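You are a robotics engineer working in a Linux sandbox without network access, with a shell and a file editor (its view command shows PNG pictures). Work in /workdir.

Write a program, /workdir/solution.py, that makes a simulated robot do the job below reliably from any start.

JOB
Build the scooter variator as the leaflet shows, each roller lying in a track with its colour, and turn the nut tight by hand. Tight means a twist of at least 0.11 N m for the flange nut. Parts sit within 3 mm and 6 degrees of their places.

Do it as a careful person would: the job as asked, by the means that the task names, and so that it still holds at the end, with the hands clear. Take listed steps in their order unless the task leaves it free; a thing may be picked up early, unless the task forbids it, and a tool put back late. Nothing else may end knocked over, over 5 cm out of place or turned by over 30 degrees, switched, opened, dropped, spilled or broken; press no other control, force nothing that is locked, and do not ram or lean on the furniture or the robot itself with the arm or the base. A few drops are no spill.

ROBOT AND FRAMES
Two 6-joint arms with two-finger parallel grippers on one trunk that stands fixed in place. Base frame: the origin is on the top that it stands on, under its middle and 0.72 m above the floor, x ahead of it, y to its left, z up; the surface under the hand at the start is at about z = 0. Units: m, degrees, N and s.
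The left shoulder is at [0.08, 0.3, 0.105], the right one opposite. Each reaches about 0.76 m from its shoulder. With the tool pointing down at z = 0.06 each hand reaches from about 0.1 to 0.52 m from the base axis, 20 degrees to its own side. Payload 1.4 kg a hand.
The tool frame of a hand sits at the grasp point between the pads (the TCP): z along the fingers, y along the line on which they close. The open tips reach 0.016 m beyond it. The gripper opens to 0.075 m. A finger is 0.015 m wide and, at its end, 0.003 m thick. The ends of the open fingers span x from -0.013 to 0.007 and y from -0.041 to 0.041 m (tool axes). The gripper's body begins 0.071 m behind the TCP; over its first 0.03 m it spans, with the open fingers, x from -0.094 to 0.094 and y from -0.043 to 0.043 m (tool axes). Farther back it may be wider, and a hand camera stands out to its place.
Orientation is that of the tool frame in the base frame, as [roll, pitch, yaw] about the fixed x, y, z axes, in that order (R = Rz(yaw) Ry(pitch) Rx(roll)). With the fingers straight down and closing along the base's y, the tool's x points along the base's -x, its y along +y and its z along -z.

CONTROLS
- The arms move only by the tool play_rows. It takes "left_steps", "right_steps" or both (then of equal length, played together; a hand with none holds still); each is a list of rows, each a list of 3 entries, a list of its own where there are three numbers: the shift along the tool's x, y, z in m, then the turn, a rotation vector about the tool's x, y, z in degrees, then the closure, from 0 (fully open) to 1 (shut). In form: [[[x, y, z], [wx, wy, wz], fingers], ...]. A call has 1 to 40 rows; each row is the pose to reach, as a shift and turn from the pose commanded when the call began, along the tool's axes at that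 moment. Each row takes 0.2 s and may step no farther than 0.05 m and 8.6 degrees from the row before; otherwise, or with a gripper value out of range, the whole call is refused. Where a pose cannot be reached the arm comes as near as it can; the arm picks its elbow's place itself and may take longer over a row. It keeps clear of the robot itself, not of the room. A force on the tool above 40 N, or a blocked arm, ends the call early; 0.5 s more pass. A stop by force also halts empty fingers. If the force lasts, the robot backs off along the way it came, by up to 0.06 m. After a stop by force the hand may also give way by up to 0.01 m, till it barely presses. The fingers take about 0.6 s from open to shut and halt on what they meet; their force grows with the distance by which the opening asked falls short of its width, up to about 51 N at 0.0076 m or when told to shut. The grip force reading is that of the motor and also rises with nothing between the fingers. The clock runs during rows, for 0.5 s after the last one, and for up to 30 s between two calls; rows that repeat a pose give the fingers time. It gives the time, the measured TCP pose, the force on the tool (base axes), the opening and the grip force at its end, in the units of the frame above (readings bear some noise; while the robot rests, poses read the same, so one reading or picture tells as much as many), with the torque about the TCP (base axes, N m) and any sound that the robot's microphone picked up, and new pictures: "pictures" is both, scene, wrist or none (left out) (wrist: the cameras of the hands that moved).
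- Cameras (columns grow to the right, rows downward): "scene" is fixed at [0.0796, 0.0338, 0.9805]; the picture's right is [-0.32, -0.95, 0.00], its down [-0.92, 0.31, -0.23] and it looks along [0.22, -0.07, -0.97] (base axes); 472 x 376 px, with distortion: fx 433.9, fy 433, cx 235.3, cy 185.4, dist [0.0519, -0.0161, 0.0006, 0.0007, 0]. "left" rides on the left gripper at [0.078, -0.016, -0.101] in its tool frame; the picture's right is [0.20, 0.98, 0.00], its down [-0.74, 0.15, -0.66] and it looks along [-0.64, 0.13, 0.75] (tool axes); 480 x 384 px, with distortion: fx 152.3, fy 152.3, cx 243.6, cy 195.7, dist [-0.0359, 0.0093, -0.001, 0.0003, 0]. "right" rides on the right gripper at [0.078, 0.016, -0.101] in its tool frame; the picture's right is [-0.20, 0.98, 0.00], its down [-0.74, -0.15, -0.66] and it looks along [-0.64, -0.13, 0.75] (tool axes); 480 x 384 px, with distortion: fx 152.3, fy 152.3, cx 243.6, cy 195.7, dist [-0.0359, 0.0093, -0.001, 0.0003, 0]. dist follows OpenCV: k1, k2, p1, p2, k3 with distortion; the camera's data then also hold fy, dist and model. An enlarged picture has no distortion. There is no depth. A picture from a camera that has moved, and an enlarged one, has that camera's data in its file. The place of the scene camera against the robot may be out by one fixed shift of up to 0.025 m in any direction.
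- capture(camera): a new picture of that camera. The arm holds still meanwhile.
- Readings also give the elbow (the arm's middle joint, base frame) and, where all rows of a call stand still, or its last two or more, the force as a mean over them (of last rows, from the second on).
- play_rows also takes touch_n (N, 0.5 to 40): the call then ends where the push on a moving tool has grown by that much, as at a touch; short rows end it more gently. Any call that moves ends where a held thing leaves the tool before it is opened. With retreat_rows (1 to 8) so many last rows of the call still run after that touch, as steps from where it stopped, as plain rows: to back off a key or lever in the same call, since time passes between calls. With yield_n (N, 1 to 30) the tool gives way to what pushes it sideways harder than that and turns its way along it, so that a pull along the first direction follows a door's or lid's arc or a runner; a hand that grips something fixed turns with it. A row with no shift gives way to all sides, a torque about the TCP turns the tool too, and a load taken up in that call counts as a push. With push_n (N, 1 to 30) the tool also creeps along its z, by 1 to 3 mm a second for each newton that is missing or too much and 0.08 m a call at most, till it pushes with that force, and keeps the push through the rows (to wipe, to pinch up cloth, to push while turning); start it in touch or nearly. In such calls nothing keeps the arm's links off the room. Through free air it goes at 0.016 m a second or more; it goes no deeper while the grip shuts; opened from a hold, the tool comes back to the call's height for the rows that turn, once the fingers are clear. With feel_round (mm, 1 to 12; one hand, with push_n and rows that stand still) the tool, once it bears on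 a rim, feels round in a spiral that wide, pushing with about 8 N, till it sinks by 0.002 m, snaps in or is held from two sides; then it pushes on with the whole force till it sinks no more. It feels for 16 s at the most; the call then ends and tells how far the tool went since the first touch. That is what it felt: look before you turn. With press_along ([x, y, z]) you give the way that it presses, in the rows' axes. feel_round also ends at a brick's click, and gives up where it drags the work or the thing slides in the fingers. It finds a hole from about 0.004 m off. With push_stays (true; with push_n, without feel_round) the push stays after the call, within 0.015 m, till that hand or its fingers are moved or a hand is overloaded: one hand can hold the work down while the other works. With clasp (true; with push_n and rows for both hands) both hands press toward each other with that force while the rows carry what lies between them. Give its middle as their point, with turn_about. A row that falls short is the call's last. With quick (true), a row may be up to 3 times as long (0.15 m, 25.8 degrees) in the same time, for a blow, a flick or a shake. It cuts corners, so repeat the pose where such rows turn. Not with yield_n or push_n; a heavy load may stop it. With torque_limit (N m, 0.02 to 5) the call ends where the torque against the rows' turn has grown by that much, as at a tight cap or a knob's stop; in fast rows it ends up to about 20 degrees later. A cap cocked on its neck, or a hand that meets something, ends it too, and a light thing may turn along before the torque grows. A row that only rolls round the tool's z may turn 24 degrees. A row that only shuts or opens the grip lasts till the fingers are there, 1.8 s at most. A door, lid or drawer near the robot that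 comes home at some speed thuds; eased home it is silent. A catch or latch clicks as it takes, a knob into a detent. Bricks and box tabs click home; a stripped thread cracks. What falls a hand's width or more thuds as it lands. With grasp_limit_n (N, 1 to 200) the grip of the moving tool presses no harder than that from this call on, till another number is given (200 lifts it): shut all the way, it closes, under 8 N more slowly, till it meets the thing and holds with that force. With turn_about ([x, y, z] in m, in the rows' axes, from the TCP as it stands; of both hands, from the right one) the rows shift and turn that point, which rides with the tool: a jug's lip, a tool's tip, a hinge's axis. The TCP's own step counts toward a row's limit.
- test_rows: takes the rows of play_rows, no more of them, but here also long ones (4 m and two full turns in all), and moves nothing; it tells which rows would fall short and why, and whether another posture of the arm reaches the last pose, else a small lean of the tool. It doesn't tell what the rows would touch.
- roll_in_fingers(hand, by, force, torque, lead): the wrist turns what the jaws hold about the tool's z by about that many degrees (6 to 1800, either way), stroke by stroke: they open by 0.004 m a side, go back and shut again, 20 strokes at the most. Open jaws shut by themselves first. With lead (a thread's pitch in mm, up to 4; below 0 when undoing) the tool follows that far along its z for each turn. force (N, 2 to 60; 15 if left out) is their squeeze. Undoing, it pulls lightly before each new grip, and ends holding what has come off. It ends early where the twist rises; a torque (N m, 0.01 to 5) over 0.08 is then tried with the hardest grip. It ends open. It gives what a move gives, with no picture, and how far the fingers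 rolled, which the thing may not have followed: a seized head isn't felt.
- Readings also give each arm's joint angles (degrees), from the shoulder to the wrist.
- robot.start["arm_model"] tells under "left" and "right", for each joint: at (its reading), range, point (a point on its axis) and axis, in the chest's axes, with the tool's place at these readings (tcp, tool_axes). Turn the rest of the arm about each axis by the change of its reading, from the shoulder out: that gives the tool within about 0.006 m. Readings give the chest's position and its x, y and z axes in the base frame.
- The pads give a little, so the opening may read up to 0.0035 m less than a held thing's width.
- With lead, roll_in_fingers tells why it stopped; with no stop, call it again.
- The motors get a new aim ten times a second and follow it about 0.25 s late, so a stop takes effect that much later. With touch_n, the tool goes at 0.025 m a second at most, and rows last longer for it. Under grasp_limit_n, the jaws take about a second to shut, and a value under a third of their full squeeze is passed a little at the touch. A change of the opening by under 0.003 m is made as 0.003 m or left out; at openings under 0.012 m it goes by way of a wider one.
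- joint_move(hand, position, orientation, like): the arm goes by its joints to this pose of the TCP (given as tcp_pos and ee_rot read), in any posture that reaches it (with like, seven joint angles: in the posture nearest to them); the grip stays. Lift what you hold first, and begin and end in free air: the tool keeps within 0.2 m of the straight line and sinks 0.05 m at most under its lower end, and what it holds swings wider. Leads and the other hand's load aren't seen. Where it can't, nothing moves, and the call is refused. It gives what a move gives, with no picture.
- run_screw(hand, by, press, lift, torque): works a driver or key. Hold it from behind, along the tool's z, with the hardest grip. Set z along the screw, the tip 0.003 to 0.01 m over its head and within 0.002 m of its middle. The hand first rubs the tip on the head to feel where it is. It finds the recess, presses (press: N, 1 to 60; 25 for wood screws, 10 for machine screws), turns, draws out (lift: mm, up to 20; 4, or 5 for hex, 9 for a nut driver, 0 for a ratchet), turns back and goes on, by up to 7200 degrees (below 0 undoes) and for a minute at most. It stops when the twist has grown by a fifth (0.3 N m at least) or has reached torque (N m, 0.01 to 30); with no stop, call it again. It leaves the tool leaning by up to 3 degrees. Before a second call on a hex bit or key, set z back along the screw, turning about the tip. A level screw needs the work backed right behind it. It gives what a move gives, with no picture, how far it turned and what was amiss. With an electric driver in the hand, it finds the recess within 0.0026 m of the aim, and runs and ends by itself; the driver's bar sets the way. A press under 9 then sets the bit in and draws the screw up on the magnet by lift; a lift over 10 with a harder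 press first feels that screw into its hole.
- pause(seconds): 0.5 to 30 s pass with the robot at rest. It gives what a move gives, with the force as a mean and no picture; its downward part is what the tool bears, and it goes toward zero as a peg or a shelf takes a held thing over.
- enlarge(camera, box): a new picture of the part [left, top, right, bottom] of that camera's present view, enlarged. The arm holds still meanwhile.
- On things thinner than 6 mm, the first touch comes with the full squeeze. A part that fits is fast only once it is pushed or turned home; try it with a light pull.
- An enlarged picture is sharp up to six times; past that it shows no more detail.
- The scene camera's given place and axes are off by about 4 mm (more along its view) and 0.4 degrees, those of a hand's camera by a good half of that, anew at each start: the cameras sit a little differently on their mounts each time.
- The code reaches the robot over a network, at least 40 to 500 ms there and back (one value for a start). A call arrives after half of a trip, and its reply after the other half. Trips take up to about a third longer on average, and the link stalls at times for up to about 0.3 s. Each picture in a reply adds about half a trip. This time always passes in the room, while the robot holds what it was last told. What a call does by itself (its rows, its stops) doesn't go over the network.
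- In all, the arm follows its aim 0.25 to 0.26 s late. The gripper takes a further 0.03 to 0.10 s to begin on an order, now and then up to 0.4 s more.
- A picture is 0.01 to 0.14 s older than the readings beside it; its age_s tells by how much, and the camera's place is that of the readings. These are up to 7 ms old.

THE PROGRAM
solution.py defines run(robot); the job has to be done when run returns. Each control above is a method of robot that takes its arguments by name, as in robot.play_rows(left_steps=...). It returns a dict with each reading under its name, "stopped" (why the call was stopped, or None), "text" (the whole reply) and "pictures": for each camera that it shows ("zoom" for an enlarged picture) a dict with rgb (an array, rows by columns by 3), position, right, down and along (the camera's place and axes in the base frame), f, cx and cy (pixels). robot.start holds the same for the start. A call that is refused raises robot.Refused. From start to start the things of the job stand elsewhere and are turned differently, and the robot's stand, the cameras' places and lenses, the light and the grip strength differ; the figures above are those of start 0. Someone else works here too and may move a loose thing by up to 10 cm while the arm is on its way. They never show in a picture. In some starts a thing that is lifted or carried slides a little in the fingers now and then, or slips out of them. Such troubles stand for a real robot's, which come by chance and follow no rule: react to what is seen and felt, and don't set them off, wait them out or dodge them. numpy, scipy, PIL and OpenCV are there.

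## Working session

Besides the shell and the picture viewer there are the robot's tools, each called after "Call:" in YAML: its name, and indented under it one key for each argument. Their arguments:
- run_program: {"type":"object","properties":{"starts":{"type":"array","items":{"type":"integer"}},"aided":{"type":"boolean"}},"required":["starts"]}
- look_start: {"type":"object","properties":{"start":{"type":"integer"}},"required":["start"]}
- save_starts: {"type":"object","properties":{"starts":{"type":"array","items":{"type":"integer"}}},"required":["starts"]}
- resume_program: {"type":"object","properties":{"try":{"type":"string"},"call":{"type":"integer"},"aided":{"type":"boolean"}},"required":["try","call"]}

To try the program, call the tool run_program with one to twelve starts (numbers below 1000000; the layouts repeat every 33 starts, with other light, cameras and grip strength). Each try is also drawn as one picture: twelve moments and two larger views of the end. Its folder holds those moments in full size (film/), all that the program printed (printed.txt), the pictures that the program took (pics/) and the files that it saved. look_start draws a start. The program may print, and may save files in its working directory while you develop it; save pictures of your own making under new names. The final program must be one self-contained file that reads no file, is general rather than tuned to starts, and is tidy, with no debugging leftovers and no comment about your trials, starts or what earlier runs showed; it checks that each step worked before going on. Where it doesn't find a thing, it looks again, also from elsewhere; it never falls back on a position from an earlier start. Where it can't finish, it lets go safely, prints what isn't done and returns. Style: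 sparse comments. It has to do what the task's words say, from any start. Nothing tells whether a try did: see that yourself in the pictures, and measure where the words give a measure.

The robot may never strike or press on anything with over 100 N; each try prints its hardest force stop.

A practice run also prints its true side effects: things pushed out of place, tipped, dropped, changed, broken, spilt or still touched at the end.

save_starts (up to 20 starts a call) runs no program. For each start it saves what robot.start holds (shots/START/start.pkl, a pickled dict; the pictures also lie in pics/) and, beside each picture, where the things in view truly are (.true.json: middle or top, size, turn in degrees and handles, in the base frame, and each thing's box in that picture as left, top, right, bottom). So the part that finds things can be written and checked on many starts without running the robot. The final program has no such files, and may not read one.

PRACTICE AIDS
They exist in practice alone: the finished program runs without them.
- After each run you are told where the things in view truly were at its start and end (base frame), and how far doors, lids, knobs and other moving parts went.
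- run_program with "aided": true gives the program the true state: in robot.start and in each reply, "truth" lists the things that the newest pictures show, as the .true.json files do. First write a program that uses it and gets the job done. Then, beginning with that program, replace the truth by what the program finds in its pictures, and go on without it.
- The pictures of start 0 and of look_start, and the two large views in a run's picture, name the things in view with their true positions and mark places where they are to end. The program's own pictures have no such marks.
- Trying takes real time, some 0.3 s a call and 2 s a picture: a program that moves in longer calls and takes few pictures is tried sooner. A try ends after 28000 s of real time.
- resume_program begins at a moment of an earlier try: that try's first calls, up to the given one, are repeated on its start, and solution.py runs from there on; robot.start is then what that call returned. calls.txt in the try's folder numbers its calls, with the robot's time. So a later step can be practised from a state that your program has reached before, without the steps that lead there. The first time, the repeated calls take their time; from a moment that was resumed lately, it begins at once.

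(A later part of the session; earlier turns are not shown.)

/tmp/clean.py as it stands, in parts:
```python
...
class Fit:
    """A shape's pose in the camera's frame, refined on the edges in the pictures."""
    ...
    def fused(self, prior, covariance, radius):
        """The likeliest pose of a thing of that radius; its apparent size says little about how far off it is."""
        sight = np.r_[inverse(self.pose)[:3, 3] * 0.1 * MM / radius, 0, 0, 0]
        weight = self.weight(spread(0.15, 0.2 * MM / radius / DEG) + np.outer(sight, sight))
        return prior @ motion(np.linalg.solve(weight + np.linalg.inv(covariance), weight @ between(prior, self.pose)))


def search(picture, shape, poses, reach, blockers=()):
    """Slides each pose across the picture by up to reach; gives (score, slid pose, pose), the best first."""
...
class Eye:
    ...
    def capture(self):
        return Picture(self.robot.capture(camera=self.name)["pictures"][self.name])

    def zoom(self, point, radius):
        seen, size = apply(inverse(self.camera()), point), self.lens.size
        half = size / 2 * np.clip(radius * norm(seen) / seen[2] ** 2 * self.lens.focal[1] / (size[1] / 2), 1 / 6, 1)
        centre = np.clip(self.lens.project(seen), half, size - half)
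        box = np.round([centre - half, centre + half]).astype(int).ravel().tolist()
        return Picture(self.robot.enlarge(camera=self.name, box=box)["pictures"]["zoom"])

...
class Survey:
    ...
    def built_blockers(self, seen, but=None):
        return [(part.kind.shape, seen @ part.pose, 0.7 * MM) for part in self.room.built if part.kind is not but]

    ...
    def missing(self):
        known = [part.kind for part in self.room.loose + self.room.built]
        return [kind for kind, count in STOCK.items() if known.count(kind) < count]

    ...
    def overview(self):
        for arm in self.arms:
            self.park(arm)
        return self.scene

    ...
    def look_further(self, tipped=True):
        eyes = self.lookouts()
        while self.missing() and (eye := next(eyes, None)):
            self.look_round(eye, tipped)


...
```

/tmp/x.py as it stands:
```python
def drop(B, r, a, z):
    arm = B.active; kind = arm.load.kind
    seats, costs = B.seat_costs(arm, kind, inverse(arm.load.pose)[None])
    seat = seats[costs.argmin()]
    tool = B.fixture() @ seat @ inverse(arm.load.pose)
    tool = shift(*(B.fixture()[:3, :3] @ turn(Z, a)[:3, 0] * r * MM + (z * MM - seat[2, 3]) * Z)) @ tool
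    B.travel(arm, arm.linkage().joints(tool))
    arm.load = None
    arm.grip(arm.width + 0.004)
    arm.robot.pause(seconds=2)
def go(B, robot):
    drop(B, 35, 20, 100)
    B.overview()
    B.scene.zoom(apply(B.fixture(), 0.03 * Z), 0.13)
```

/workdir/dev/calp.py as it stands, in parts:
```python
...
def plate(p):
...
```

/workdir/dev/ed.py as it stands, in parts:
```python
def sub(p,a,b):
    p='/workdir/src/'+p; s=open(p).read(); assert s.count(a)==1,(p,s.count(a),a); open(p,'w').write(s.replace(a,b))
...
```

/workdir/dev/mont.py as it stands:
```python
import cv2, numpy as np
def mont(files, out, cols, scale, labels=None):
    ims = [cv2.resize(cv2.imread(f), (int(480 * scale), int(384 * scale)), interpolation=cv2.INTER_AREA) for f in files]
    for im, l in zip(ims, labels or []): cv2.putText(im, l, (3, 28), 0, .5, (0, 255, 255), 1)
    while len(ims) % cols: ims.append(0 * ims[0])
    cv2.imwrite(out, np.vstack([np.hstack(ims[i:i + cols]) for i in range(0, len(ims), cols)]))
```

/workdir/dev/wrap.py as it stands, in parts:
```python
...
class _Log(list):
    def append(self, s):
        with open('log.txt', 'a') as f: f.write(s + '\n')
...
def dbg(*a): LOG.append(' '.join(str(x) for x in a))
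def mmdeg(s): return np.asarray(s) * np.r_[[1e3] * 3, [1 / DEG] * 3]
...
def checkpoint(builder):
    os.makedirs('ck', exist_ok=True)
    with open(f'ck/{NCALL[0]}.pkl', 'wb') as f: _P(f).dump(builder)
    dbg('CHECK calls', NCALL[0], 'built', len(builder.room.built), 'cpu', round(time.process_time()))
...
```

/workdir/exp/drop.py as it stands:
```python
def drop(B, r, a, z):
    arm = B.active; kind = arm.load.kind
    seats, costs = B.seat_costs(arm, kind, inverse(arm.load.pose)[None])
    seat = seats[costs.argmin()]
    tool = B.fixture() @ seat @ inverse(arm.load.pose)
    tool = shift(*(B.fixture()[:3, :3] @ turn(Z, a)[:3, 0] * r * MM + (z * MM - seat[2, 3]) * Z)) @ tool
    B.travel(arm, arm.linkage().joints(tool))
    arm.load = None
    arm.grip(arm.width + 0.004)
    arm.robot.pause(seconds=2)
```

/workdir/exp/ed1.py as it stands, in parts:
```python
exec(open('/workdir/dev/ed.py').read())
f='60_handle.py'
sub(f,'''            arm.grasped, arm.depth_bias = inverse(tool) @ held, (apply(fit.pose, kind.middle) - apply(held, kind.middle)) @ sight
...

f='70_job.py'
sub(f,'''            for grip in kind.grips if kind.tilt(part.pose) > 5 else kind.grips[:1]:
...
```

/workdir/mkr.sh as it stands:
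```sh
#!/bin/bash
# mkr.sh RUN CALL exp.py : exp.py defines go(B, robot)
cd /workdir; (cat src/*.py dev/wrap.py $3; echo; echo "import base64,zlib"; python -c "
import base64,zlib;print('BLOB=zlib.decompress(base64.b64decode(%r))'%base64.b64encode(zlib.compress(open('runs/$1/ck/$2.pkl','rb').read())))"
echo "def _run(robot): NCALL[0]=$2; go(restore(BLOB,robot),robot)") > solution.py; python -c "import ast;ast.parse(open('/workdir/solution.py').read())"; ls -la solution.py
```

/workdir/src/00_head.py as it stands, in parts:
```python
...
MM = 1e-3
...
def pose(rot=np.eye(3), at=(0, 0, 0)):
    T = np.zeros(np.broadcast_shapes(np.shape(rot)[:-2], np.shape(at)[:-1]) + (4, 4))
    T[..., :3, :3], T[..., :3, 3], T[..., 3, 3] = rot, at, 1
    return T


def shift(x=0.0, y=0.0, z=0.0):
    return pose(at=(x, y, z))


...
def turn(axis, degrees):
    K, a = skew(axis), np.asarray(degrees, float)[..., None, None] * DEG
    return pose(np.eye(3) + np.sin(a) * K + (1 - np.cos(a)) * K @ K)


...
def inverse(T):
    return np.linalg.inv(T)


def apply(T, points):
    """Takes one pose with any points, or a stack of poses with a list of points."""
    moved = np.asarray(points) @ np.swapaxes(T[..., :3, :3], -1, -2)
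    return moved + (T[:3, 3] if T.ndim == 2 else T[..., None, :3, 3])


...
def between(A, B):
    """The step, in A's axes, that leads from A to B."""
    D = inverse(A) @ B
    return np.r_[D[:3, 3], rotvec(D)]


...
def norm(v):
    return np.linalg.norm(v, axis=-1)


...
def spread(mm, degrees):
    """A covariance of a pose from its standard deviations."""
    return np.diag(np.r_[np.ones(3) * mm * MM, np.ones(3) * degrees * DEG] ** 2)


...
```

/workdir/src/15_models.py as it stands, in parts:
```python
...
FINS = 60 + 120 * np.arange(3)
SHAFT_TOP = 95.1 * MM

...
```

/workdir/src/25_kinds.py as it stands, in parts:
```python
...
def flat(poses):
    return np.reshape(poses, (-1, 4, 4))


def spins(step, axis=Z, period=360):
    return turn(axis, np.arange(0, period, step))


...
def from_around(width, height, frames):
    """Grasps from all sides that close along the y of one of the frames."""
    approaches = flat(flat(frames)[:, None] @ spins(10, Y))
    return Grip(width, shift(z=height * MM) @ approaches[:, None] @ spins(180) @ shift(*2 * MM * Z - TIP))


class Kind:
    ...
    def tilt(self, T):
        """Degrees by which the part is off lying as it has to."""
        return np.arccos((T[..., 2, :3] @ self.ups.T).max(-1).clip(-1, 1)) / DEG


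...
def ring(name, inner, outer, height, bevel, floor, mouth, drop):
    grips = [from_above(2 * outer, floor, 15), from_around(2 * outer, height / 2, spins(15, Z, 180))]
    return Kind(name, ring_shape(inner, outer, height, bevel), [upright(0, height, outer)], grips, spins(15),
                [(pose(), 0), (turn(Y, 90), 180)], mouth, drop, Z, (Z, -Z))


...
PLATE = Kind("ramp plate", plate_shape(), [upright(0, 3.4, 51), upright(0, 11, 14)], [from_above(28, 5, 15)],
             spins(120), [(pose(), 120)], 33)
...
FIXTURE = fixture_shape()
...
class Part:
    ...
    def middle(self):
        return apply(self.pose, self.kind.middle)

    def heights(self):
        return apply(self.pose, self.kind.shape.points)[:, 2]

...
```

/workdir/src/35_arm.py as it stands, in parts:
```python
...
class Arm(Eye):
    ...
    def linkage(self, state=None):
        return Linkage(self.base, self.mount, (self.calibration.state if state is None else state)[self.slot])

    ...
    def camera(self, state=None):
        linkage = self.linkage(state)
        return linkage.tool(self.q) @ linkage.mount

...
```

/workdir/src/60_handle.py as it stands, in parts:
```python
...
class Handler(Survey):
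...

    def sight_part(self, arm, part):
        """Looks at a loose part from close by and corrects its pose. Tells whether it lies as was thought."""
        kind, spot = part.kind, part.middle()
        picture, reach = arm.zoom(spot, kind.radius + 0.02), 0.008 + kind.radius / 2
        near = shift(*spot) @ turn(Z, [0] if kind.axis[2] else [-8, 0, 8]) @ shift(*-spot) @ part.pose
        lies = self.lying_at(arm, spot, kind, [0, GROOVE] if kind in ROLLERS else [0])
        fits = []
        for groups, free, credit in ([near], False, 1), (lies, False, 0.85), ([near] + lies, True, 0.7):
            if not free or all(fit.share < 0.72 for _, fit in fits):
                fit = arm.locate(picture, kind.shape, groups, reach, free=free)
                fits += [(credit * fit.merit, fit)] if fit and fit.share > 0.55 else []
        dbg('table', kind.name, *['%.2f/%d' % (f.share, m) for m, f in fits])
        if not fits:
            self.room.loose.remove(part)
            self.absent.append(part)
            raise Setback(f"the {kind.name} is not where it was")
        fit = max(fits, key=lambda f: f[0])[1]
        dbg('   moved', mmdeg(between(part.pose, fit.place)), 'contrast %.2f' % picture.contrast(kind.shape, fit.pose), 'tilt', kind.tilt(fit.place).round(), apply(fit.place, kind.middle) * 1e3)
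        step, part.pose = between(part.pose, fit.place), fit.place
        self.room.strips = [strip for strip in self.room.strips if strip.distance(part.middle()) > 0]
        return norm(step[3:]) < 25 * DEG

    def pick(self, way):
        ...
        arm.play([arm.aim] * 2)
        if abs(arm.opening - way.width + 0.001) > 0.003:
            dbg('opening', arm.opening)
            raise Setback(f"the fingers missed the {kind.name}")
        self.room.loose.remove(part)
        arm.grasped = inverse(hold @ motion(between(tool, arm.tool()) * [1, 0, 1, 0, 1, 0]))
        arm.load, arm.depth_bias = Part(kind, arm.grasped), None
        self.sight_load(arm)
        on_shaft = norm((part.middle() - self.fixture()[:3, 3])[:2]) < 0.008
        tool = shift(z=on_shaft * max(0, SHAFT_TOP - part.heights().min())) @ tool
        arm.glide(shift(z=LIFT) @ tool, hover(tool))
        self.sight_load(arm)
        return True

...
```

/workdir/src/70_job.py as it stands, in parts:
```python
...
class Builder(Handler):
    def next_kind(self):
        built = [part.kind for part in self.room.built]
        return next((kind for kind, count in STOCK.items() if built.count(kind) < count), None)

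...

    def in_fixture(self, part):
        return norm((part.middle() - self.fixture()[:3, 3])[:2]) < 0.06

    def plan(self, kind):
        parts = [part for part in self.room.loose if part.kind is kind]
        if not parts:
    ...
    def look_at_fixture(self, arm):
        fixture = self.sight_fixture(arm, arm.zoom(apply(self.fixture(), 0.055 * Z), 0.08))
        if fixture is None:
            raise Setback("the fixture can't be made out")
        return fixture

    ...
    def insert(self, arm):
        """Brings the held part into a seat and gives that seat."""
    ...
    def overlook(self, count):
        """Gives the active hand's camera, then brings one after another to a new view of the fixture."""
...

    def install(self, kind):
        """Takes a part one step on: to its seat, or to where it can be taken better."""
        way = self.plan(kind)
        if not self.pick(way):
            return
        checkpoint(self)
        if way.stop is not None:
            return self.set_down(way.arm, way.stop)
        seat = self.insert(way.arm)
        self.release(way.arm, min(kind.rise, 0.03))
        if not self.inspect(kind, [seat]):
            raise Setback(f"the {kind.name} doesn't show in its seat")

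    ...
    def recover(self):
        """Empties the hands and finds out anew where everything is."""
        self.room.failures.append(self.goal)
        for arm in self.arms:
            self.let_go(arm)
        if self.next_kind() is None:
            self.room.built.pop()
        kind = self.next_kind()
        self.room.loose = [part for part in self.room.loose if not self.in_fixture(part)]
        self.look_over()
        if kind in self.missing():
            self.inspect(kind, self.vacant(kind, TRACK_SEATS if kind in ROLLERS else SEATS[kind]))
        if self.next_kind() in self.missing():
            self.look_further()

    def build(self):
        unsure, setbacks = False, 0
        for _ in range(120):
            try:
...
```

```bash
cd /workdir && python - <<'E'
exec(open('dev/ed.py').read())
sub('25_kinds.py','''from_around(2 * outer, height / 2, spins(15, Z, 180))]
''','''from_around(2 * outer, height / 2, spins(15, Z, 180)),
             from_around(height, height / 2, turn(X, 90))]
''')
sub('70_job.py','''    def install(self, kind):
''','''    def resting_places(self, kind):
        """Poses, in the fixture's frame, in which a fallen part may lie on the work or on the base plate."""
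        spots = np.insert(np.mgrid[-4:5, -4:5].reshape(2, -1).T * 0.02, 2, 0, 1)
        top = PLATE_TOP if any(part.kind is PLATE for part in self.room.built) else RIB_TOP
        spots = np.vstack([spots[norm(spots) < 0.058] + top * Z, spots[norm(spots) > 0.055] + BASE_TOP * Z])
        return flat(pose(at=spots)[:, None] @ np.concatenate([lie[::2] for lie in kind.lies]))

    def rummage(self, kind):
        """Notes a part that has fallen onto the fixture, once two views agree on how it lies."""
        guesses = []
        for eye in self.overlook(6):
            with suppress(Setback):
                fixture = self.look_at_fixture(eye)
                picture, seen = eye.zoom(apply(fixture, 0.04 * Z), 0.1), inverse(eye.camera()) @ fixture
                blockers = eye.blockers() + [(FIXTURE, seen, -1 * MM)] + self.built_blockers(seen)
                for T, doubt in guesses:
                    for _, start, _ in search(picture, kind.shape, [seen @ T], 0.005, blockers):
                        fit = Fit([picture], kind.shape, start, seen @ T, doubt, blockers)
                        dbg('rummage second', fit.n, '%.2f' % fit.share, fit.count, mmdeg(between(seen @ T, fit.pose)))
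                        if fit.share > 0.65 and fit.merit > 12:
                            T = inverse(seen) @ fit.fused(seen @ T, doubt, kind.radius)
                            dbg('FOUND', apply(fixture @ T, kind.middle) * 1e3, kind.tilt(T))
                            return self.room.loose.append(Part(kind, fixture @ T))
                found = search(picture, kind.shape, seen @ self.resting_places(kind), 0.012, blockers)[:20]
                fits = [Fit([picture], kind.shape, T, T, spread(4, 12), blockers, 8) for _, T, _ in found]
                fit = max(fits, key=lambda fit: fit.merit, default=None)
                dbg('rummage', [(f.n, round(f.share, 2), f.count) for f in fits], apply(eye.camera() @ fit.pose, kind.middle) * 1e3)
                if fit and fit.share > 0.6:
                    guesses.append((inverse(seen) @ fit.pose, 4 * fit.covariance + spread(0.5, 1.5)))

    def install(self, kind):
''')
sub('70_job.py','''            self.look_further()

''','''            self.look_further()
        if self.next_kind() in self.missing():
            self.rummage(self.next_kind())

''')
sub('15_models.py','SHAFT_TOP = 95.1 * MM','BASE_TOP, RIB_TOP, PLATE_TOP, SHAFT_TOP = np.array([6, 52.2, 65.4, 95.1]) * MM')
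sub('60_handle.py','''        on_shaft = norm((part.middle() - self.fixture()[:3, 3])[:2]) < 0.008
        tool = shift(z=on_shaft * max(0, SHAFT_TOP - part.heights().min())) @ tool
''','''        tool = shift(z=self.in_fixture(part) * max(0, SHAFT_TOP - part.heights().min())) @ tool
''')
sub('70_job.py','''    def in_fixture(self, part):
        return norm((part.middle() - self.fixture()[:3, 3])[:2]) < 0.06

''','')
sub('60_handle.py','''    def sight_part(self, arm, part):
''','''    def in_fixture(self, part):
        return norm((part.middle() - self.fixture()[:3, 3])[:2]) < 0.06

    def sight_part(self, arm, part):
''')
E
cat > exp/drop1.py <<'E'
def rest(B, n=1):
    unsure = True
    for _ in range(12):
        try:
            if unsure: B.recover()
            unsure = False
            checkpoint(B)
            if len(B.room.built) >= n: return print('OK')
            B.install(B.next_kind())
        except Setback as e:
            print('Setback', e); dbg('SETBACK', e); unsure = True
def go(B, robot):
    drop(B, *DROP)
    rest(B)
E
cat > dev/drop.sh <<'E'
#!/bin/bash
cd /workdir; (cat exp/drop.py exp/drop1.py; echo "DROP=$3") > /tmp/x.py; ./mkr.sh $1 $2 /tmp/x.py
E
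chmod +x dev/drop.sh; dev/drop.sh 035_start402 86 35,20,100
```

```text
-rw-r--r-- 1 agent agent 136409 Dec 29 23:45 solution.py
```

Call:
resume_program:
  try: "035_start402"
  call: 86

```text
start 402: the program ran to its end; ended at 1747 s after 879 calls; force stops 0; side effects: none; picture: runs/040_start402/film.png
truly, at the start (base frame, m): long steel sleeve middle [0.24, 0.126, 0.019], turned 51.0 degrees; red roller middle [0.188, 0.3, 0.019], turned -175.0 degrees; red roller middle [0.193, 0.246, 0.019], turned -175.0 degrees; red roller middle [0.198, 0.191, 0.019], turned -175.0 degrees; green roller middle [0.406, 0.259, 0.019], turned -173.0 degrees; green roller middle [0.413, 0.205, 0.019], turned -173.0 degrees; green roller middle [0.42, 0.15, 0.019], turned -173.0 degrees; notched ramp plate middle [0.352, -0.374, 0.006], turned 65.0 degrees; white slide piece middle [0.412, 0.032, 0.009], turned -88.0 degrees; white slide piece middle [0.298, -0.264, 0.009], turned 32.0 degrees; white slide piece middle [0.169, -0.104, 0.009], turned -40.0 degrees; short black spacer middle [0.185, 0.009, 0.004], turned 150.0 degrees; flange nut middle [0.222, -0.255, 0.006], turned -44.0 degrees; grooved roller strip middle [0.413, 0.205, 0.006], turned -83.0 degrees; grooved roller strip middle [0.193, 0.246, 0.006], turned -85.0 degrees; leaflet middle [0.576, 0.025, 0.133], turned -87.0 degrees
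truly, at the end (base frame, m): long steel sleeve middle [0.306, 0.015, 0.064], turned 99.0 degrees; red roller middle [0.188, 0.3, 0.019], turned -175.0 degrees; red roller middle [0.193, 0.246, 0.019], turned -175.0 degrees; red roller middle [0.198, 0.191, 0.019], turned -175.0 degrees; green roller middle [0.406, 0.259, 0.019], turned -173.0 degrees; green roller middle [0.413, 0.205, 0.019], turned -173.0 degrees; green roller middle [0.42, 0.15, 0.019], turned -173.0 degrees; notched ramp plate middle [0.352, -0.374, 0.006], turned 65.0 degrees; white slide piece middle [0.412, 0.032, 0.009], turned -88.0 degrees; white slide piece middle [0.298, -0.264, 0.009], turned 32.0 degrees; white slide piece middle [0.169, -0.104, 0.009], turned -40.0 degrees; short black spacer middle [0.185, 0.009, 0.004], turned 150.0 degrees; flange nut middle [0.222, -0.255, 0.006], turned -44.0 degrees
Setback the sleeve is out of reach
Setback no sleeve is to be seen
Setback the sleeve is out of reach
Setback the sleeve is out of reach
Setback the sleeve is out of reach
Setback the sleeve is out of reach
Setback the sleeve is out of reach
```

```bash
cd /workdir && grep -v '^fit\|^ident' runs/040_start402/log.txt | cut -c1-230 | sed 's/\(^rummage \[.\{60\}\).*/\1/' | head -50; grep '^rummage \[' runs/040_start402/log.txt | head -3
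```

```text
seated sleeve 0.33 35 [-0.65  0.1   9.13  1.22  4.32 -0.  ] [-0.65  0.1  31.93] tilt 4.5
seated sleeve 0.38 29 [ 0.35 -0.65 -3.12 -2.32 -1.34 -0.  ] [ 0.35 -0.65 19.68] tilt 2.7
seated sleeve 0.13 10 [-0.44  0.37 -3.3   1.91  0.31 -0.  ] [-0.44  0.37 19.5 ] tilt 1.9
CHECK calls 158 built 0 cpu 16
SETBACK the sleeve is out of reach
seated sleeve 0.35 28 [-0.48 -0.88 -2.79 -0.72  3.31 -0.  ] [-0.48 -0.88 20.01] tilt 3.4
seated sleeve 0.45 37 [ 0.67 -0.26 -2.56 -0.61 -1.52 -0.  ] [ 0.67 -0.26 20.24] tilt 1.6
seated sleeve 0.17 17 [-0.23  0.42  1.36 -3.24  1.52 -0.  ] [-0.23  0.42 24.16] tilt 3.6
rummage [(195, 0.0, 0), (196, 0.5, 8), (197, 0.0, 0), (198, 0.0, 0), 
rummage second 216 0.64 16 [-2.7   2.77  2.61 -2.99 -4.04 -0.01]
rummage [(217, 0.0, 0), (218, 0.52, 11), (219, 0.0, 0), (220, 0.0, 0)
rummage second 238 1.00 13 [-2.61 -5.77  0.45  2.02  0.28  0.  ]
rummage [(239, 0.0, 0), (240, 0.0, 0), (241, 0.0, 0), (242, 0.97, 29)
rummage second 260 0.63 85 [-10.16   3.57  -2.23  -4.86  -9.17  -0.02]
rummage second 261 0.09 14 [-7.72 -6.44 -3.26  0.09 -8.08  0.  ]
rummage second 262 0.10 22 [-0.03  5.58 -1.23  0.23  0.89  0.  ]
rummage [(263, 0.0, 0), (264, 0.61, 43), (265, 0.0, 0), (266, 0.78, 3
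rummage second 284 0.58 7 [ 5.6  -1.98  0.41  0.94  0.71  0.  ]
rummage second 285 0.26 20 [-15.39  -7.06  -2.93  -2.73  -7.07  -0.01]
rummage second 286 0.17 29 [-1.56 -1.76  5.03  5.65  1.64 -0.07]
rummage second 287 0.40 37 [-7.17 -2.67  4.06 12.3  -1.77 -0.02]
rummage [(288, 0.0, 0), (289, 0.59, 62), (290, 0.97, 37), (291, 0.3, 
rummage second 309 0.53 71 [-7.48 -0.72 -1.49 -2.95 -8.19 -0.01]
rummage second 310 0.26 37 [-7.98 -5.73 -1.34 -4.15 -1.36  0.01]
rummage second 311 0.12 10 [ 0.09 -0.42 -1.23  2.67 -6.04  0.02]
rummage second 312 0.57 96 [-26.95 -10.34   0.18   9.63  -7.21  -0.02]
rummage second 313 0.51 76 [  8.19   1.9    3.8    2.55 -13.08   0.  ]
rummage [(314, 0.73, 40), (315, 0.76, 22), (316, 0.0, 0), (317, 0.8, 
CHECK calls 282 built 0 cpu 68
SETBACK no sleeve is to be seen
seated sleeve 0.35 34 [-0.54  0.3   9.5   2.96  6.47  0.  ] [-0.54  0.3  32.3 ] tilt 7.1
seated sleeve 0.37 30 [ 0.2   0.13 -2.98  0.1  -0.76  0.  ] [ 0.2   0.13 19.82] tilt 0.8
seated sleeve 0.15 15 [-0.4   0.67  0.85 -2.35  1.46 -0.  ] [-0.4   0.67 23.65] tilt 2.8
rummage [(452, 0.0, 0), (453, 0.56, 14), (454, 0.0, 0), (455, 0.0, 0)
rummage [(473, 0.0, 0), (474, 0.0, 0), (475, 0.42, 5), (476, 0.0, 0),
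rummage second 494 0.14 30 [-1.58  0.44  3.92 -8.14 12.21 -0.03]
rummage second 495 0.87 13 [-1.4  -4.43  0.35  2.55 -0.18  0.  ]
rummage [(496, 0.0, 0), (497, 0.0, 0), (498, 0.0, 0), (499, 0.0, 0), 
rummage second 517 0.05 11 [ 2.01  0.37 -5.51 -6.99  6.33  0.01]
rummage second 518 0.12 18 [-6.41 -5.6  -2.65  0.77 -4.7   0.  ]
rummage second 519 0.26 10 [13.22  7.75  8.98 19.29 -0.74 -0.07]
rummage [(520, 0.0, 0), (521, 0.65, 34), (522, 0.0, 0), (523, 0.76, 2
rummage second 541 0.19 42 [  1.    -3.6   -0.34 -14.98  21.85  -0.23]
rummage second 542 0.19 11 [-12.6   -4.85  -1.54   0.11  -0.84   0.  ]
rummage second 543 0.98 95 [ 24.56  12.37   3.09 -28.43  -8.05   0.  ]
FOUND [230.9   -7.05  -0.27] 78.8498854028214
CHECK calls 404 built 0 cpu 110
SETBACK the sleeve is out of reach
seated sleeve 0.36 28 [-0.26 -1.29 -3.07 -0.99  2.19 -0.  ] [-0.26 -1.29 19.73] tilt 2.4
seated sleeve 0.36 30 [ 0.38 -0.55 -2.39 -0.99 -1.04 -0.  ] [ 0.38 -0.55 20.41] tilt 1.4
rummage [(195, 0.0, 0), (196, 0.5, 8), (197, 0.0, 0), (198, 0.0, 0), (199, 0.0, 0), (200, 0.0, 0), (201, 0.0, 0), (202, 0.0, 0), (203, 0.0, 0), (204, 0.6, 9), (205, 0.0, 0), (206, 0.61, 62), (207, 0.0, 0), (208, 0.49, 53), (209, 0.91, 93), (210, 0.0, 0), (211, 0.65, 11), (212, 0.61, 133), (213, 1.0, 36), (214, 0.0, 0)] [248.89 -29.79  13.27]
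rummage [(217, 0.0, 0), (218, 0.52, 11), (219, 0.0, 0), (220, 0.0, 0), (221, 0.0, 0), (222, 0.76, 22), (223, 1.0, 96), (224, 0.62, 10), (225, 0.65, 63), (226, 0.8, 53), (227, 0.25, 3), (228, 0.42, 74), (229, 0.0, 0), (230, 0.0, 0), (231, 0.0, 0), (232, 0.0, 0), (233, 0.0, 0), (234, 0.0, 0), (235, 0.71, 128), (236, 0.62, 111)] [231.5  -17.71  20.22]
rummage [(239, 0.0, 0), (240, 0.0, 0), (241, 0.0, 0), (242, 0.97, 29), (243, 0.0, 0), (244, 0.0, 0), (245, 0.72, 44), (246, 0.39, 13), (247, 0.4, 28), (248, 0.72, 13), (249, 0.68, 26), (250, 0.0, 0), (251, 0.0, 0), (252, 0.0, 0), (253, 0.0, 0), (254, 0.0, 0), (255, 0.0, 0), (256, 0.0, 0), (257, 0.61, 11), (258, 0.45, 25)] [213.71 -62.81  19.19]
```

```bash
cd /workdir && python - <<'E'
import sys; sys.path.insert(0,'dev')
from mont import mont
mont([f'runs/040_start402/fits/{n:03d}.jpg' for n in (209,223,242,260,290,317)],'view/z.png',3,.9)
E
grep '^ident' runs/040_start402/log.txt | head
```

```text
ident right sleeve 0.62 contrast 0.42 tilt 0.0 [183.85  89.2   19.6 ]
ident right sleeve 0.62 contrast 0.60 tilt 90.0 [191.44 638.95  10.54]
ident left sleeve 0.65 contrast 0.40 tilt 90.0 [210.56 655.38  10.54]
ident left sleeve 0.77 contrast 0.50 tilt 90.0 [687.11 489.74  10.54]
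ident left sleeve 0.55 contrast 0.48 tilt 90.0 [232.96 -69.7   10.54]
ident left sleeve 0.54 contrast 0.56 tilt 90.0 [669.76 513.8   10.54]
ident right sleeve 0.72 contrast 0.73 tilt 90.0 [ 490.99 -172.2    10.54]
ident right sleeve 0.58 contrast 0.46 tilt 90.0 [199.69 636.7   10.54]
ident left sleeve 0.53 contrast 0.38 tilt 90.0 [215.48 655.4   10.54]
ident left sleeve 0.76 contrast 0.50 tilt 90.0 [683.93 488.46  10.54]
```

View /workdir/view/z.png

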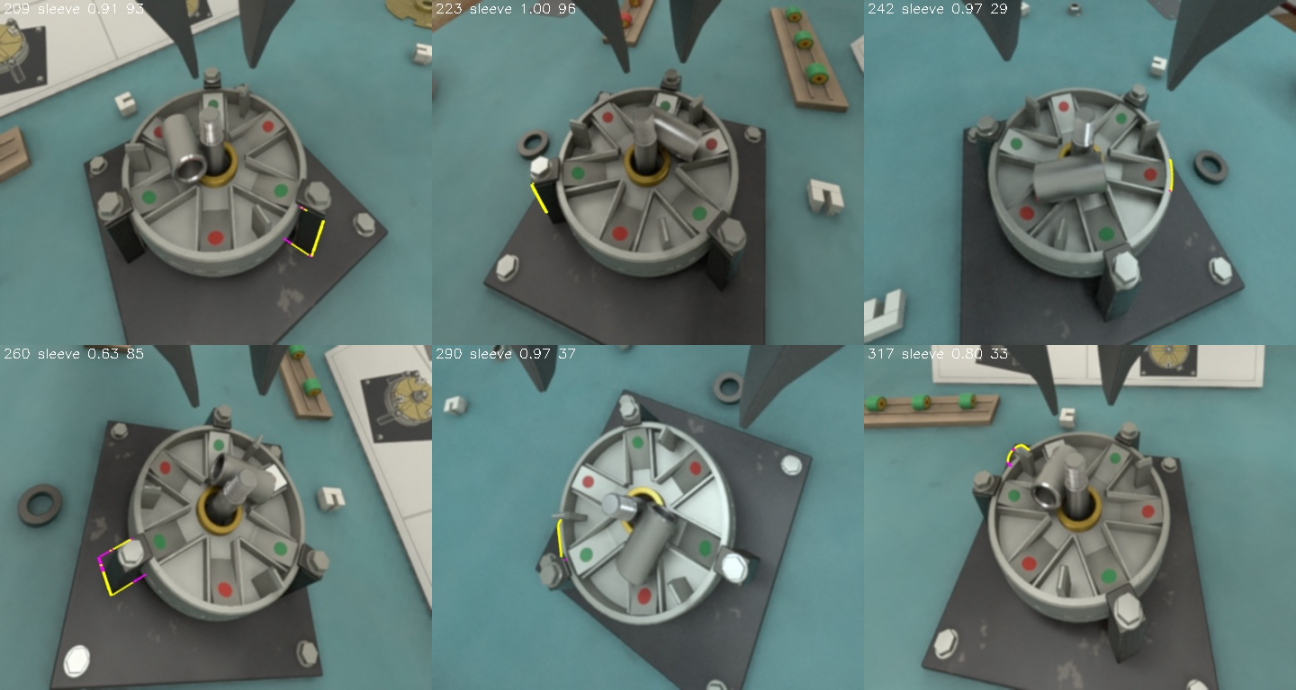

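```bash
cd /workdir && cat > exp/drop2.py <<'E'
def go(B, robot):
    drop(B, *DROP)
    out = []
    B.overview()
    for eye in B.overlook(6):
        with suppress(Setback):
            fixture = B.look_at_fixture(eye)
            picture, seen = eye.zoom(apply(fixture, 0.04 * Z), 0.1), inverse(eye.camera()) @ fixture
            out.append(dict(pic={k: v for k, v in picture.__dict__.items()}, seen=seen, fixture=fixture, opening=eye.opening, tool=inverse(eye.linkage().mount)))
    pickle.dump((out, [(p.kind.name, p.pose) for p in B.room.built]), open('views.pkl', 'wb'))
    B.overview(); B.scene.capture()
E
cat > dev/drop2.sh <<'E'
#!/bin/bash
cd /workdir; (cat exp/drop.py exp/drop2.py; echo "DROP=$3") > /tmp/x.py; ./mkr.sh $1 $2 /tmp/x.py
E
chmod +x dev/drop2.sh; dev/drop2.sh 035_start402 86 35,20,100; grep -A1 "^plan" runs/035_start402/log.txt | grep -v "^fit\|^--" | head -20; grep CHECK runs/035_start402/log.txt | tr '\n' ';' | sed 's/CHECK calls//g; s/cpu [0-9]*//g'
```

```text
-rw-r--r-- 1 agent agent 136577 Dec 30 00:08 solution.py
plan sleeve 1.9 right lean 0.0 tilt 0.0
plan red roller 1.5 left lean 0.0 tilt 0.0
plan red roller 1.6 left lean 0.0 tilt 0.0
plan red roller 4.5 left lean 20.0 tilt 0.0
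plan green roller 2.7 left lean 10.0 tilt 0.0
plan green roller 2.7 left lean 10.0 tilt 0.0
plan green roller 4.0 left lean 10.0 tilt 0.0
plan ramp plate 1.2 right lean 0.0 tilt 0.0
plan slide piece 1.5 right lean 0.0 tilt 0.0
plan slide piece 1.5 right lean 0.0 tilt 0.0
plan slide piece 2.1 left lean 0.0 tilt 0.0
plan spacer 2.0 right lean 0.0 tilt 0.0
plan nut 1.3 right lean 0.0 tilt 0.0
 68 built 0 ; 86 built 0 ; 119 built 1 ; 138 built 1 ; 161 built 2 ; 178 built 2 ; 195 built 3 ; 211 built 3 ; 235 built 4 ; 253 built 4 ; 281 built 5 ; 299 built 5 ; 328 built 6 ; 344 built 6 ; 362 built 7 ; 381 built 7 ; 421 built 8 ; 437 built 8 ; 470 built 9 ; 486 built 9 ; 517 built 10 ; 536 built 10 ; 571 built 11 ; 589 built 11 ; 633 built 12 ; 649 built 12 ; 674 built 13 ;
```

Call:
resume_program:
  try: "035_start402"
  call: 86

```text
start 402: the program ran to its end; ended at 234 s after 34 calls; force stops 0; side effects: none; picture: runs/041_start402/film.png
truly, at the start (base frame, m): long steel sleeve middle [0.24, 0.126, 0.019], turned 51.0 degrees; red roller middle [0.188, 0.3, 0.019], turned -175.0 degrees; red roller middle [0.193, 0.246, 0.019], turned -175.0 degrees; red roller middle [0.198, 0.191, 0.019], turned -175.0 degrees; green roller middle [0.406, 0.259, 0.019], turned -173.0 degrees; green roller middle [0.413, 0.205, 0.019], turned -173.0 degrees; green roller middle [0.42, 0.15, 0.019], turned -173.0 degrees; notched ramp plate middle [0.352, -0.374, 0.006], turned 65.0 degrees; white slide piece middle [0.412, 0.032, 0.009], turned -88.0 degrees; white slide piece middle [0.298, -0.264, 0.009], turned 32.0 degrees; white slide piece middle [0.169, -0.104, 0.009], turned -40.0 degrees; short black spacer middle [0.185, 0.009,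 0.004], turned 150.0 degrees; flange nut middle [0.222, -0.255, 0.006], turned -44.0 degrees; grooved roller strip middle [0.413, 0.205, 0.006], turned -83.0 degrees; grooved roller strip middle [0.193, 0.246, 0.006], turned -85.0 degrees; leaflet middle [0.576, 0.025, 0.133], turned -87.0 degrees
truly, at the end (base frame, m): long steel sleeve middle [0.301, 0.019, 0.063], turned 46.0 degrees; red roller middle [0.188, 0.3, 0.019], turned -175.0 degrees; red roller middle [0.193, 0.246, 0.019], turned -175.0 degrees; red roller middle [0.198, 0.191, 0.019], turned -175.0 degrees; green roller middle [0.406, 0.259, 0.019], turned -173.0 degrees; green roller middle [0.413, 0.205, 0.019], turned -173.0 degrees; green roller middle [0.42, 0.15, 0.019], turned -173.0 degrees; notched ramp plate middle [0.352, -0.374, 0.006], turned 65.0 degrees; white slide piece middle [0.412, 0.032, 0.009], turned -88.0 degrees; white slide piece middle [0.298, -0.264, 0.009], turned 32.0 degrees; white slide piece middle [0.169, -0.104, 0.009], turned -40.0 degrees; short black spacer middle [0.185, 0.009, 0.004], turned 150.0 degrees; flange nut middle [0.222, -0.255, 0.006], turned -44.0 degrees; grooved roller strip middle [0.193, 0.246, 0.006], turned -85.0 degrees; grooved roller strip middle [0.413, 0.205, 0.006], turned -83.0 degrees
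```

```bash
cd /workdir && dev/drop2.sh 035_start409 91 48,100,105
```

```text
-rw-r--r-- 1 agent agent 136154 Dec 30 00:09 solution.py
```

Call:
resume_program:
  try: "035_start409"
  call: 91

```text
start 409: the program ran to its end; ended at 258 s after 34 calls; force stops 0; side effects: none; picture: runs/042_start409/film.png
truly, at the start (base frame, m): long steel sleeve middle [0.265, -0.044, 0.019], turned 20.0 degrees; red roller middle [0.222, 0.337, 0.019], turned -170.0 degrees; red roller middle [0.231, 0.283, 0.019], turned -170.0 degrees; green roller middle [0.301, 0.346, 0.019], turned -172.0 degrees; green roller middle [0.309, 0.292, 0.019], turned -172.0 degrees; green roller middle [0.317, 0.237, 0.019], turned -172.0 degrees; notched ramp plate middle [0.398, -0.096, 0.006], turned 10.0 degrees; white slide piece middle [0.064, 0.041, 0.009], turned 175.0 degrees; white slide piece middle [0.405, 0.146, 0.009], turned 108.0 degrees; white slide piece middle [0.392, 0.08, 0.009], turned 175.0 degrees; short black spacer middle [0.379, -0.255, 0.004], turned 67.0 degrees; flange nut middle [0.161, -0.048, 0.006], turned 77.0 degrees; grooved roller strip middle [0.309, 0.292, 0.006], turned -82.0 degrees; grooved roller strip middle [0.222, 0.337, 0.006], turned -80.0 degrees; leaflet middle [0.573, 0.066, 0.133], turned -91.0 degrees; belt spray can middle [0.625, 0.6, 0.095], turned -65.0 degrees
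truly, at the end (base frame, m): long steel sleeve middle [0.221, 0.108, 0.063], turned 156.0 degrees; red roller middle [0.213, 0.392, 0.019], turned -170.0 degrees; red roller middle [0.222, 0.337, 0.019], turned -170.0 degrees; red roller middle [0.231, 0.283, 0.019], turned -170.0 degrees; green roller middle [0.301, 0.346, 0.019], turned -172.0 degrees; green roller middle [0.309, 0.292, 0.019], turned -172.0 degrees; green roller middle [0.317, 0.237, 0.019], turned -172.0 degrees; notched ramp plate middle [0.398, -0.096, 0.006], turned 10.0 degrees; white slide piece middle [0.064, 0.041, 0.009], turned 175.0 degrees; white slide piece middle [0.405, 0.146, 0.009], turned 108.0 degrees; white slide piece middle [0.392, 0.08, 0.009], turned 175.0 degrees; short black spacer middle [0.379, -0.255, 0.004], turned 67.0 degrees; flange nut middle [0.161, -0.048, 0.006], turned 77.0 degrees; grooved roller strip middle [0.222, 0.337, 0.006], turned -80.0 degrees; grooved roller strip middle [0.309, 0.292, 0.006], turned -82.0 degrees
```

```bash
cd /workdir && dev/drop2.sh 035_start407 94 72,200,90
```

```text
-rw-r--r-- 1 agent agent 136305 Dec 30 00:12 solution.py
```

Call:
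resume_program:
  try: "035_start407"
  call: 94

```text
start 407: the program ran to its end; ended at 194 s after 32 calls; force stops 0; side effects: va boss on the floor; picture: runs/043_start407/film.png
truly, at the start (base frame, m): long steel sleeve middle [0.207, -0.208, 0.019], turned -178.0 degrees; red roller middle [0.22, 0.103, 0.019], turned 160.0 degrees; red roller middle [0.2, 0.051, 0.019], turned 160.0 degrees; red roller middle [0.181, 0.0, 0.019], turned 160.0 degrees; green roller middle [0.399, 0.102, 0.019], turned -162.0 degrees; green roller middle [0.417, 0.049, 0.019], turned -162.0 degrees; green roller middle [0.434, -0.003, 0.019], turned -162.0 degrees; notched ramp plate middle [0.34, -0.39, 0.006], turned 82.0 degrees; white slide piece middle [0.201, -0.354, 0.009], turned 68.0 degrees; white slide piece middle [0.386, -0.291, 0.009], turned 31.0 degrees; white slide piece middle [0.145, -0.181, 0.009], turned 156.0 degrees; short black spacer middle [0.394, -0.227, 0.004], turned -124.0 degrees; grooved roller strip middle [0.416, 0.049, 0.006], turned -72.0 degrees; leaflet middle [0.618, -0.115, 0.133], turned -90.0 degrees; belt spray can middle [0.675, 0.4, 0.095], turned -65.0 degrees; grooved roller strip middle [0.2, 0.051, 0.006], turned -110.0 degrees
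truly, at the end (base frame, m): red roller middle [0.181, 0.0, 0.019], turned 160.0 degrees; green roller middle [0.399, 0.102, 0.019], turned -162.0 degrees; green roller middle [0.417, 0.049, 0.019], turned -162.0 degrees; green roller middle [0.434, -0.003, 0.019], turned -162.0 degrees; notched ramp plate middle [0.34, -0.39, 0.006], turned 82.0 degrees; white slide piece middle [0.201, -0.354, 0.009], turned 68.0 degrees; white slide piece middle [0.386, -0.291, 0.009], turned 31.0 degrees; white slide piece middle [0.145, -0.181, 0.009], turned 156.0 degrees; short black spacer middle [0.394, -0.227, 0.004], turned -124.0 degrees; flange nut middle [0.165, -0.474, 0.006], turned 168.0 degrees
```

```bash
cd /workdir && dev/drop2.sh 035_start401 90 14,300,100
```

```text
-rw-r--r-- 1 agent agent 136286 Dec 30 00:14 solution.py
```

Call:
resume_program:
  try: "035_start401"
  call: 90

```text
start 401: the program ran to its end; ended at 199 s after 32 calls; force stops 0; side effects: none; picture: runs/044_start401/film.png
truly, at the start (base frame, m): long steel sleeve middle [0.217, -0.033, 0.019], turned 23.0 degrees; red roller middle [0.223, 0.358, 0.019], turned -147.0 degrees; red roller middle [0.253, 0.312, 0.019], turned -147.0 degrees; red roller middle [0.283, 0.266, 0.019], turned -147.0 degrees; green roller middle [0.385, 0.369, 0.019], turned 179.0 degrees; green roller middle [0.384, 0.314, 0.019], turned 179.0 degrees; green roller middle [0.382, 0.259, 0.019], turned 179.0 degrees; notched ramp plate middle [0.445, -0.114, 0.006], turned -115.0 degrees; white slide piece middle [0.264, 0.011, 0.009], turned -73.0 degrees; white slide piece middle [0.479, 0.166, 0.009], turned 20.0 degrees; white slide piece middle [0.239, -0.294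, 0.009], turned -166.0 degrees; short black spacer middle [0.249, -0.163, 0.004], turned -42.0 degrees; flange nut middle [0.471, 0.017, 0.006], turned -130.0 degrees; grooved roller strip middle [0.383, 0.314, 0.006], turned -91.0 degrees; grooved roller strip middle [0.253, 0.312, 0.006], turned -57.0 degrees; leaflet middle [0.624, 0.1, 0.133], turned -90.0 degrees
truly, at the end (base frame, m): long steel sleeve middle [0.283, 0.068, 0.063], turned 99.0 degrees; red roller middle [0.223, 0.358, 0.019], turned -147.0 degrees; red roller middle [0.253, 0.312, 0.019], turned -147.0 degrees; red roller middle [0.283, 0.266, 0.019], turned -147.0 degrees; green roller middle [0.385, 0.369, 0.019], turned 179.0 degrees; green roller middle [0.384, 0.314, 0.019], turned 179.0 degrees; green roller middle [0.382, 0.259, 0.019], turned 179.0 degrees; notched ramp plate middle [0.445, -0.114, 0.006], turned -115.0 degrees; white slide piece middle [0.264, 0.011, 0.009], turned -73.0 degrees; white slide piece middle [0.479, 0.166, 0.009], turned 20.0 degrees; white slide piece middle [0.239, -0.294, 0.009], turned -166.0 degrees; short black spacer middle [0.249, -0.163, 0.004], turned -42.0 degrees; flange nut middle [0.471, 0.017, 0.006], turned -130.0 degrees; grooved roller strip middle [0.253, 0.312, 0.006], turned -57.0 degrees; grooved roller strip middle [0.383, 0.314, 0.006], turned -91.0 degrees
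```

```bash
cd /workdir && dev/drop2.sh 035_start402 253 38,110,85
```

```text
-rw-r--r-- 1 agent agent 136898 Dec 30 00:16 solution.py
```

Call:
resume_program:
  try: "035_start402"
  call: 253

```text
start 402: the program ran to its end; ended at 445 s after 34 calls; force stops 0; side effects: none; picture: runs/045_start402/film.png
truly, at the start (base frame, m): long steel sleeve middle [0.24, 0.126, 0.019], turned 51.0 degrees; red roller middle [0.188, 0.3, 0.019], turned -175.0 degrees; red roller middle [0.193, 0.246, 0.019], turned -175.0 degrees; red roller middle [0.198, 0.191, 0.019], turned -175.0 degrees; green roller middle [0.406, 0.259, 0.019], turned -173.0 degrees; green roller middle [0.413, 0.205, 0.019], turned -173.0 degrees; green roller middle [0.42, 0.15, 0.019], turned -173.0 degrees; notched ramp plate middle [0.352, -0.374, 0.006], turned 65.0 degrees; white slide piece middle [0.412, 0.032, 0.009], turned -88.0 degrees; white slide piece middle [0.298, -0.264, 0.009], turned 32.0 degrees; white slide piece middle [0.169, -0.104, 0.009], turned -40.0 degrees; short black spacer middle [0.185, 0.009, 0.004], turned 150.0 degrees; flange nut middle [0.222, -0.255, 0.006], turned -44.0 degrees; grooved roller strip middle [0.413, 0.205, 0.006], turned -83.0 degrees; grooved roller strip middle [0.193, 0.246, 0.006], turned -85.0 degrees; leaflet middle [0.576, 0.025, 0.133], turned -87.0 degrees
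truly, at the end (base frame, m): long steel sleeve middle [0.295, 0.0, 0.043], turned 170.0 degrees; red roller middle [0.295, -0.024, 0.053], turned -91.0 degrees; red roller middle [0.274, 0.012, 0.053], turned 150.0 degrees; red roller middle [0.316, 0.012, 0.053], turned 30.0 degrees; green roller middle [0.253, 0.011, 0.062], turned 82.0 degrees; green roller middle [0.413, 0.205, 0.019], turned -172.0 degrees; green roller middle [0.42, 0.15, 0.019], turned -172.0 degrees; notched ramp plate middle [0.352, -0.374, 0.006], turned 65.0 degrees; white slide piece middle [0.412, 0.032, 0.009], turned -88.0 degrees; white slide piece middle [0.298, -0.264, 0.009], turned 32.0 degrees; white slide piece middle [0.169, -0.104, 0.009], turned -40.0 degrees; short black spacer middle [0.185, 0.009, 0.004], turned 150.0 degrees; flange nut middle [0.222, -0.255, 0.006], turned -44.0 degrees; grooved roller strip middle [0.193, 0.246, 0.006], turned -85.0 degrees; grooved roller strip middle [0.413, 0.205, 0.006], turned -82.0 degrees
```

```bash
cd /workdir && dev/drop2.sh 035_start402 486 28,10,95
```

```text
-rw-r--r-- 1 agent agent 136721 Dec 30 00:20 solution.py
```

Call:
resume_program:
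  try: "035_start402"
  call: 486

```text
start 402: the program ran to its end; ended at 742 s after 34 calls; force stops 0; side effects: none; picture: runs/046_start402/film.png
truly, at the start (base frame, m): long steel sleeve middle [0.24, 0.126, 0.019], turned 51.0 degrees; red roller middle [0.188, 0.3, 0.019], turned -175.0 degrees; red roller middle [0.193, 0.246, 0.019], turned -175.0 degrees; red roller middle [0.198, 0.191, 0.019], turned -175.0 degrees; green roller middle [0.406, 0.259, 0.019], turned -173.0 degrees; green roller middle [0.413, 0.205, 0.019], turned -173.0 degrees; green roller middle [0.42, 0.15, 0.019], turned -173.0 degrees; notched ramp plate middle [0.352, -0.374, 0.006], turned 65.0 degrees; white slide piece middle [0.412, 0.032, 0.009], turned -88.0 degrees; white slide piece middle [0.298, -0.264, 0.009], turned 32.0 degrees; white slide piece middle [0.169, -0.104, 0.009], turned -40.0 degrees; short black spacer middle [0.185, 0.009, 0.004], turned 150.0 degrees; flange nut middle [0.222, -0.255, 0.006], turned -44.0 degrees; grooved roller strip middle [0.413, 0.205, 0.006], turned -83.0 degrees; grooved roller strip middle [0.193, 0.246, 0.006], turned -85.0 degrees; leaflet middle [0.576, 0.025, 0.133], turned -87.0 degrees
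truly, at the end (base frame, m): green roller middle [0.274, -0.013, 0.053], turned -150.0 degrees; green roller middle [0.295, 0.024, 0.053], turned 90.0 degrees; green roller middle [0.317, -0.012, 0.053], turned 149.0 degrees; notched ramp plate middle [0.295, 0.0, 0.068], turned 29.0 degrees; white slide piece middle [0.412, 0.032, 0.009], turned -88.0 degrees; white slide piece middle [0.316, -0.036, 0.067], turned -61.0 degrees; white slide piece middle [0.09, 0.123, 0.007], turned -104.0 degrees; short black spacer middle [0.185, 0.009, 0.004], turned 150.0 degrees; flange nut middle [0.222, -0.255, 0.006], turned -44.0 degrees; grooved roller strip middle [0.193, 0.246, 0.006], turned -85.0 degrees; grooved roller strip middle [0.412, 0.205, 0.006], turned -82.0 degrees
```

```bash
cd /workdir && dev/drop2.sh 035_start402 649 30,240,102
```

```text
-rw-r--r-- 1 agent agent 136463 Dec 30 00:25 solution.py
```

Call:
resume_program:
  try: "035_start402"
  call: 649

```text
start 402: the program ran to its end; ended at 953 s after 34 calls; force stops 0; side effects: none; picture: runs/047_start402/film.png
truly, at the start (base frame, m): long steel sleeve middle [0.24, 0.126, 0.019], turned 51.0 degrees; red roller middle [0.188, 0.3, 0.019], turned -175.0 degrees; red roller middle [0.193, 0.246, 0.019], turned -175.0 degrees; red roller middle [0.198, 0.191, 0.019], turned -175.0 degrees; green roller middle [0.406, 0.259, 0.019], turned -173.0 degrees; green roller middle [0.413, 0.205, 0.019], turned -173.0 degrees; green roller middle [0.42, 0.15, 0.019], turned -173.0 degrees; notched ramp plate middle [0.352, -0.374, 0.006], turned 65.0 degrees; white slide piece middle [0.412, 0.032, 0.009], turned -88.0 degrees; white slide piece middle [0.298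, -0.264, 0.009], turned 32.0 degrees; white slide piece middle [0.169, -0.104, 0.009], turned -40.0 degrees; short black spacer middle [0.185, 0.009, 0.004], turned 150.0 degrees; flange nut middle [0.222, -0.255, 0.006], turned -44.0 degrees; grooved roller strip middle [0.413, 0.205, 0.006], turned -83.0 degrees; grooved roller strip middle [0.193, 0.246, 0.006], turned -85.0 degrees; leaflet middle [0.576, 0.025, 0.133], turned -87.0 degrees
truly, at the end (base frame, m): notched ramp plate middle [0.295, 0.0, 0.068], turned 31.0 degrees; white slide piece middle [0.316, 0.036, 0.067], turned 61.0 degrees; white slide piece middle [0.316, -0.036, 0.067], turned -60.0 degrees; white slide piece middle [0.253, 0.0, 0.067], turned -180.0 degrees; short black spacer middle [0.295, 0.0, 0.078], turned 150.0 degrees; flange nut middle [0.281, -0.028, 0.072], turned -90.0 degrees; grooved roller strip middle [0.193, 0.246, 0.006], turned -85.0 degrees; grooved roller strip middle [0.412, 0.205, 0.006], turned -82.0 degrees
```

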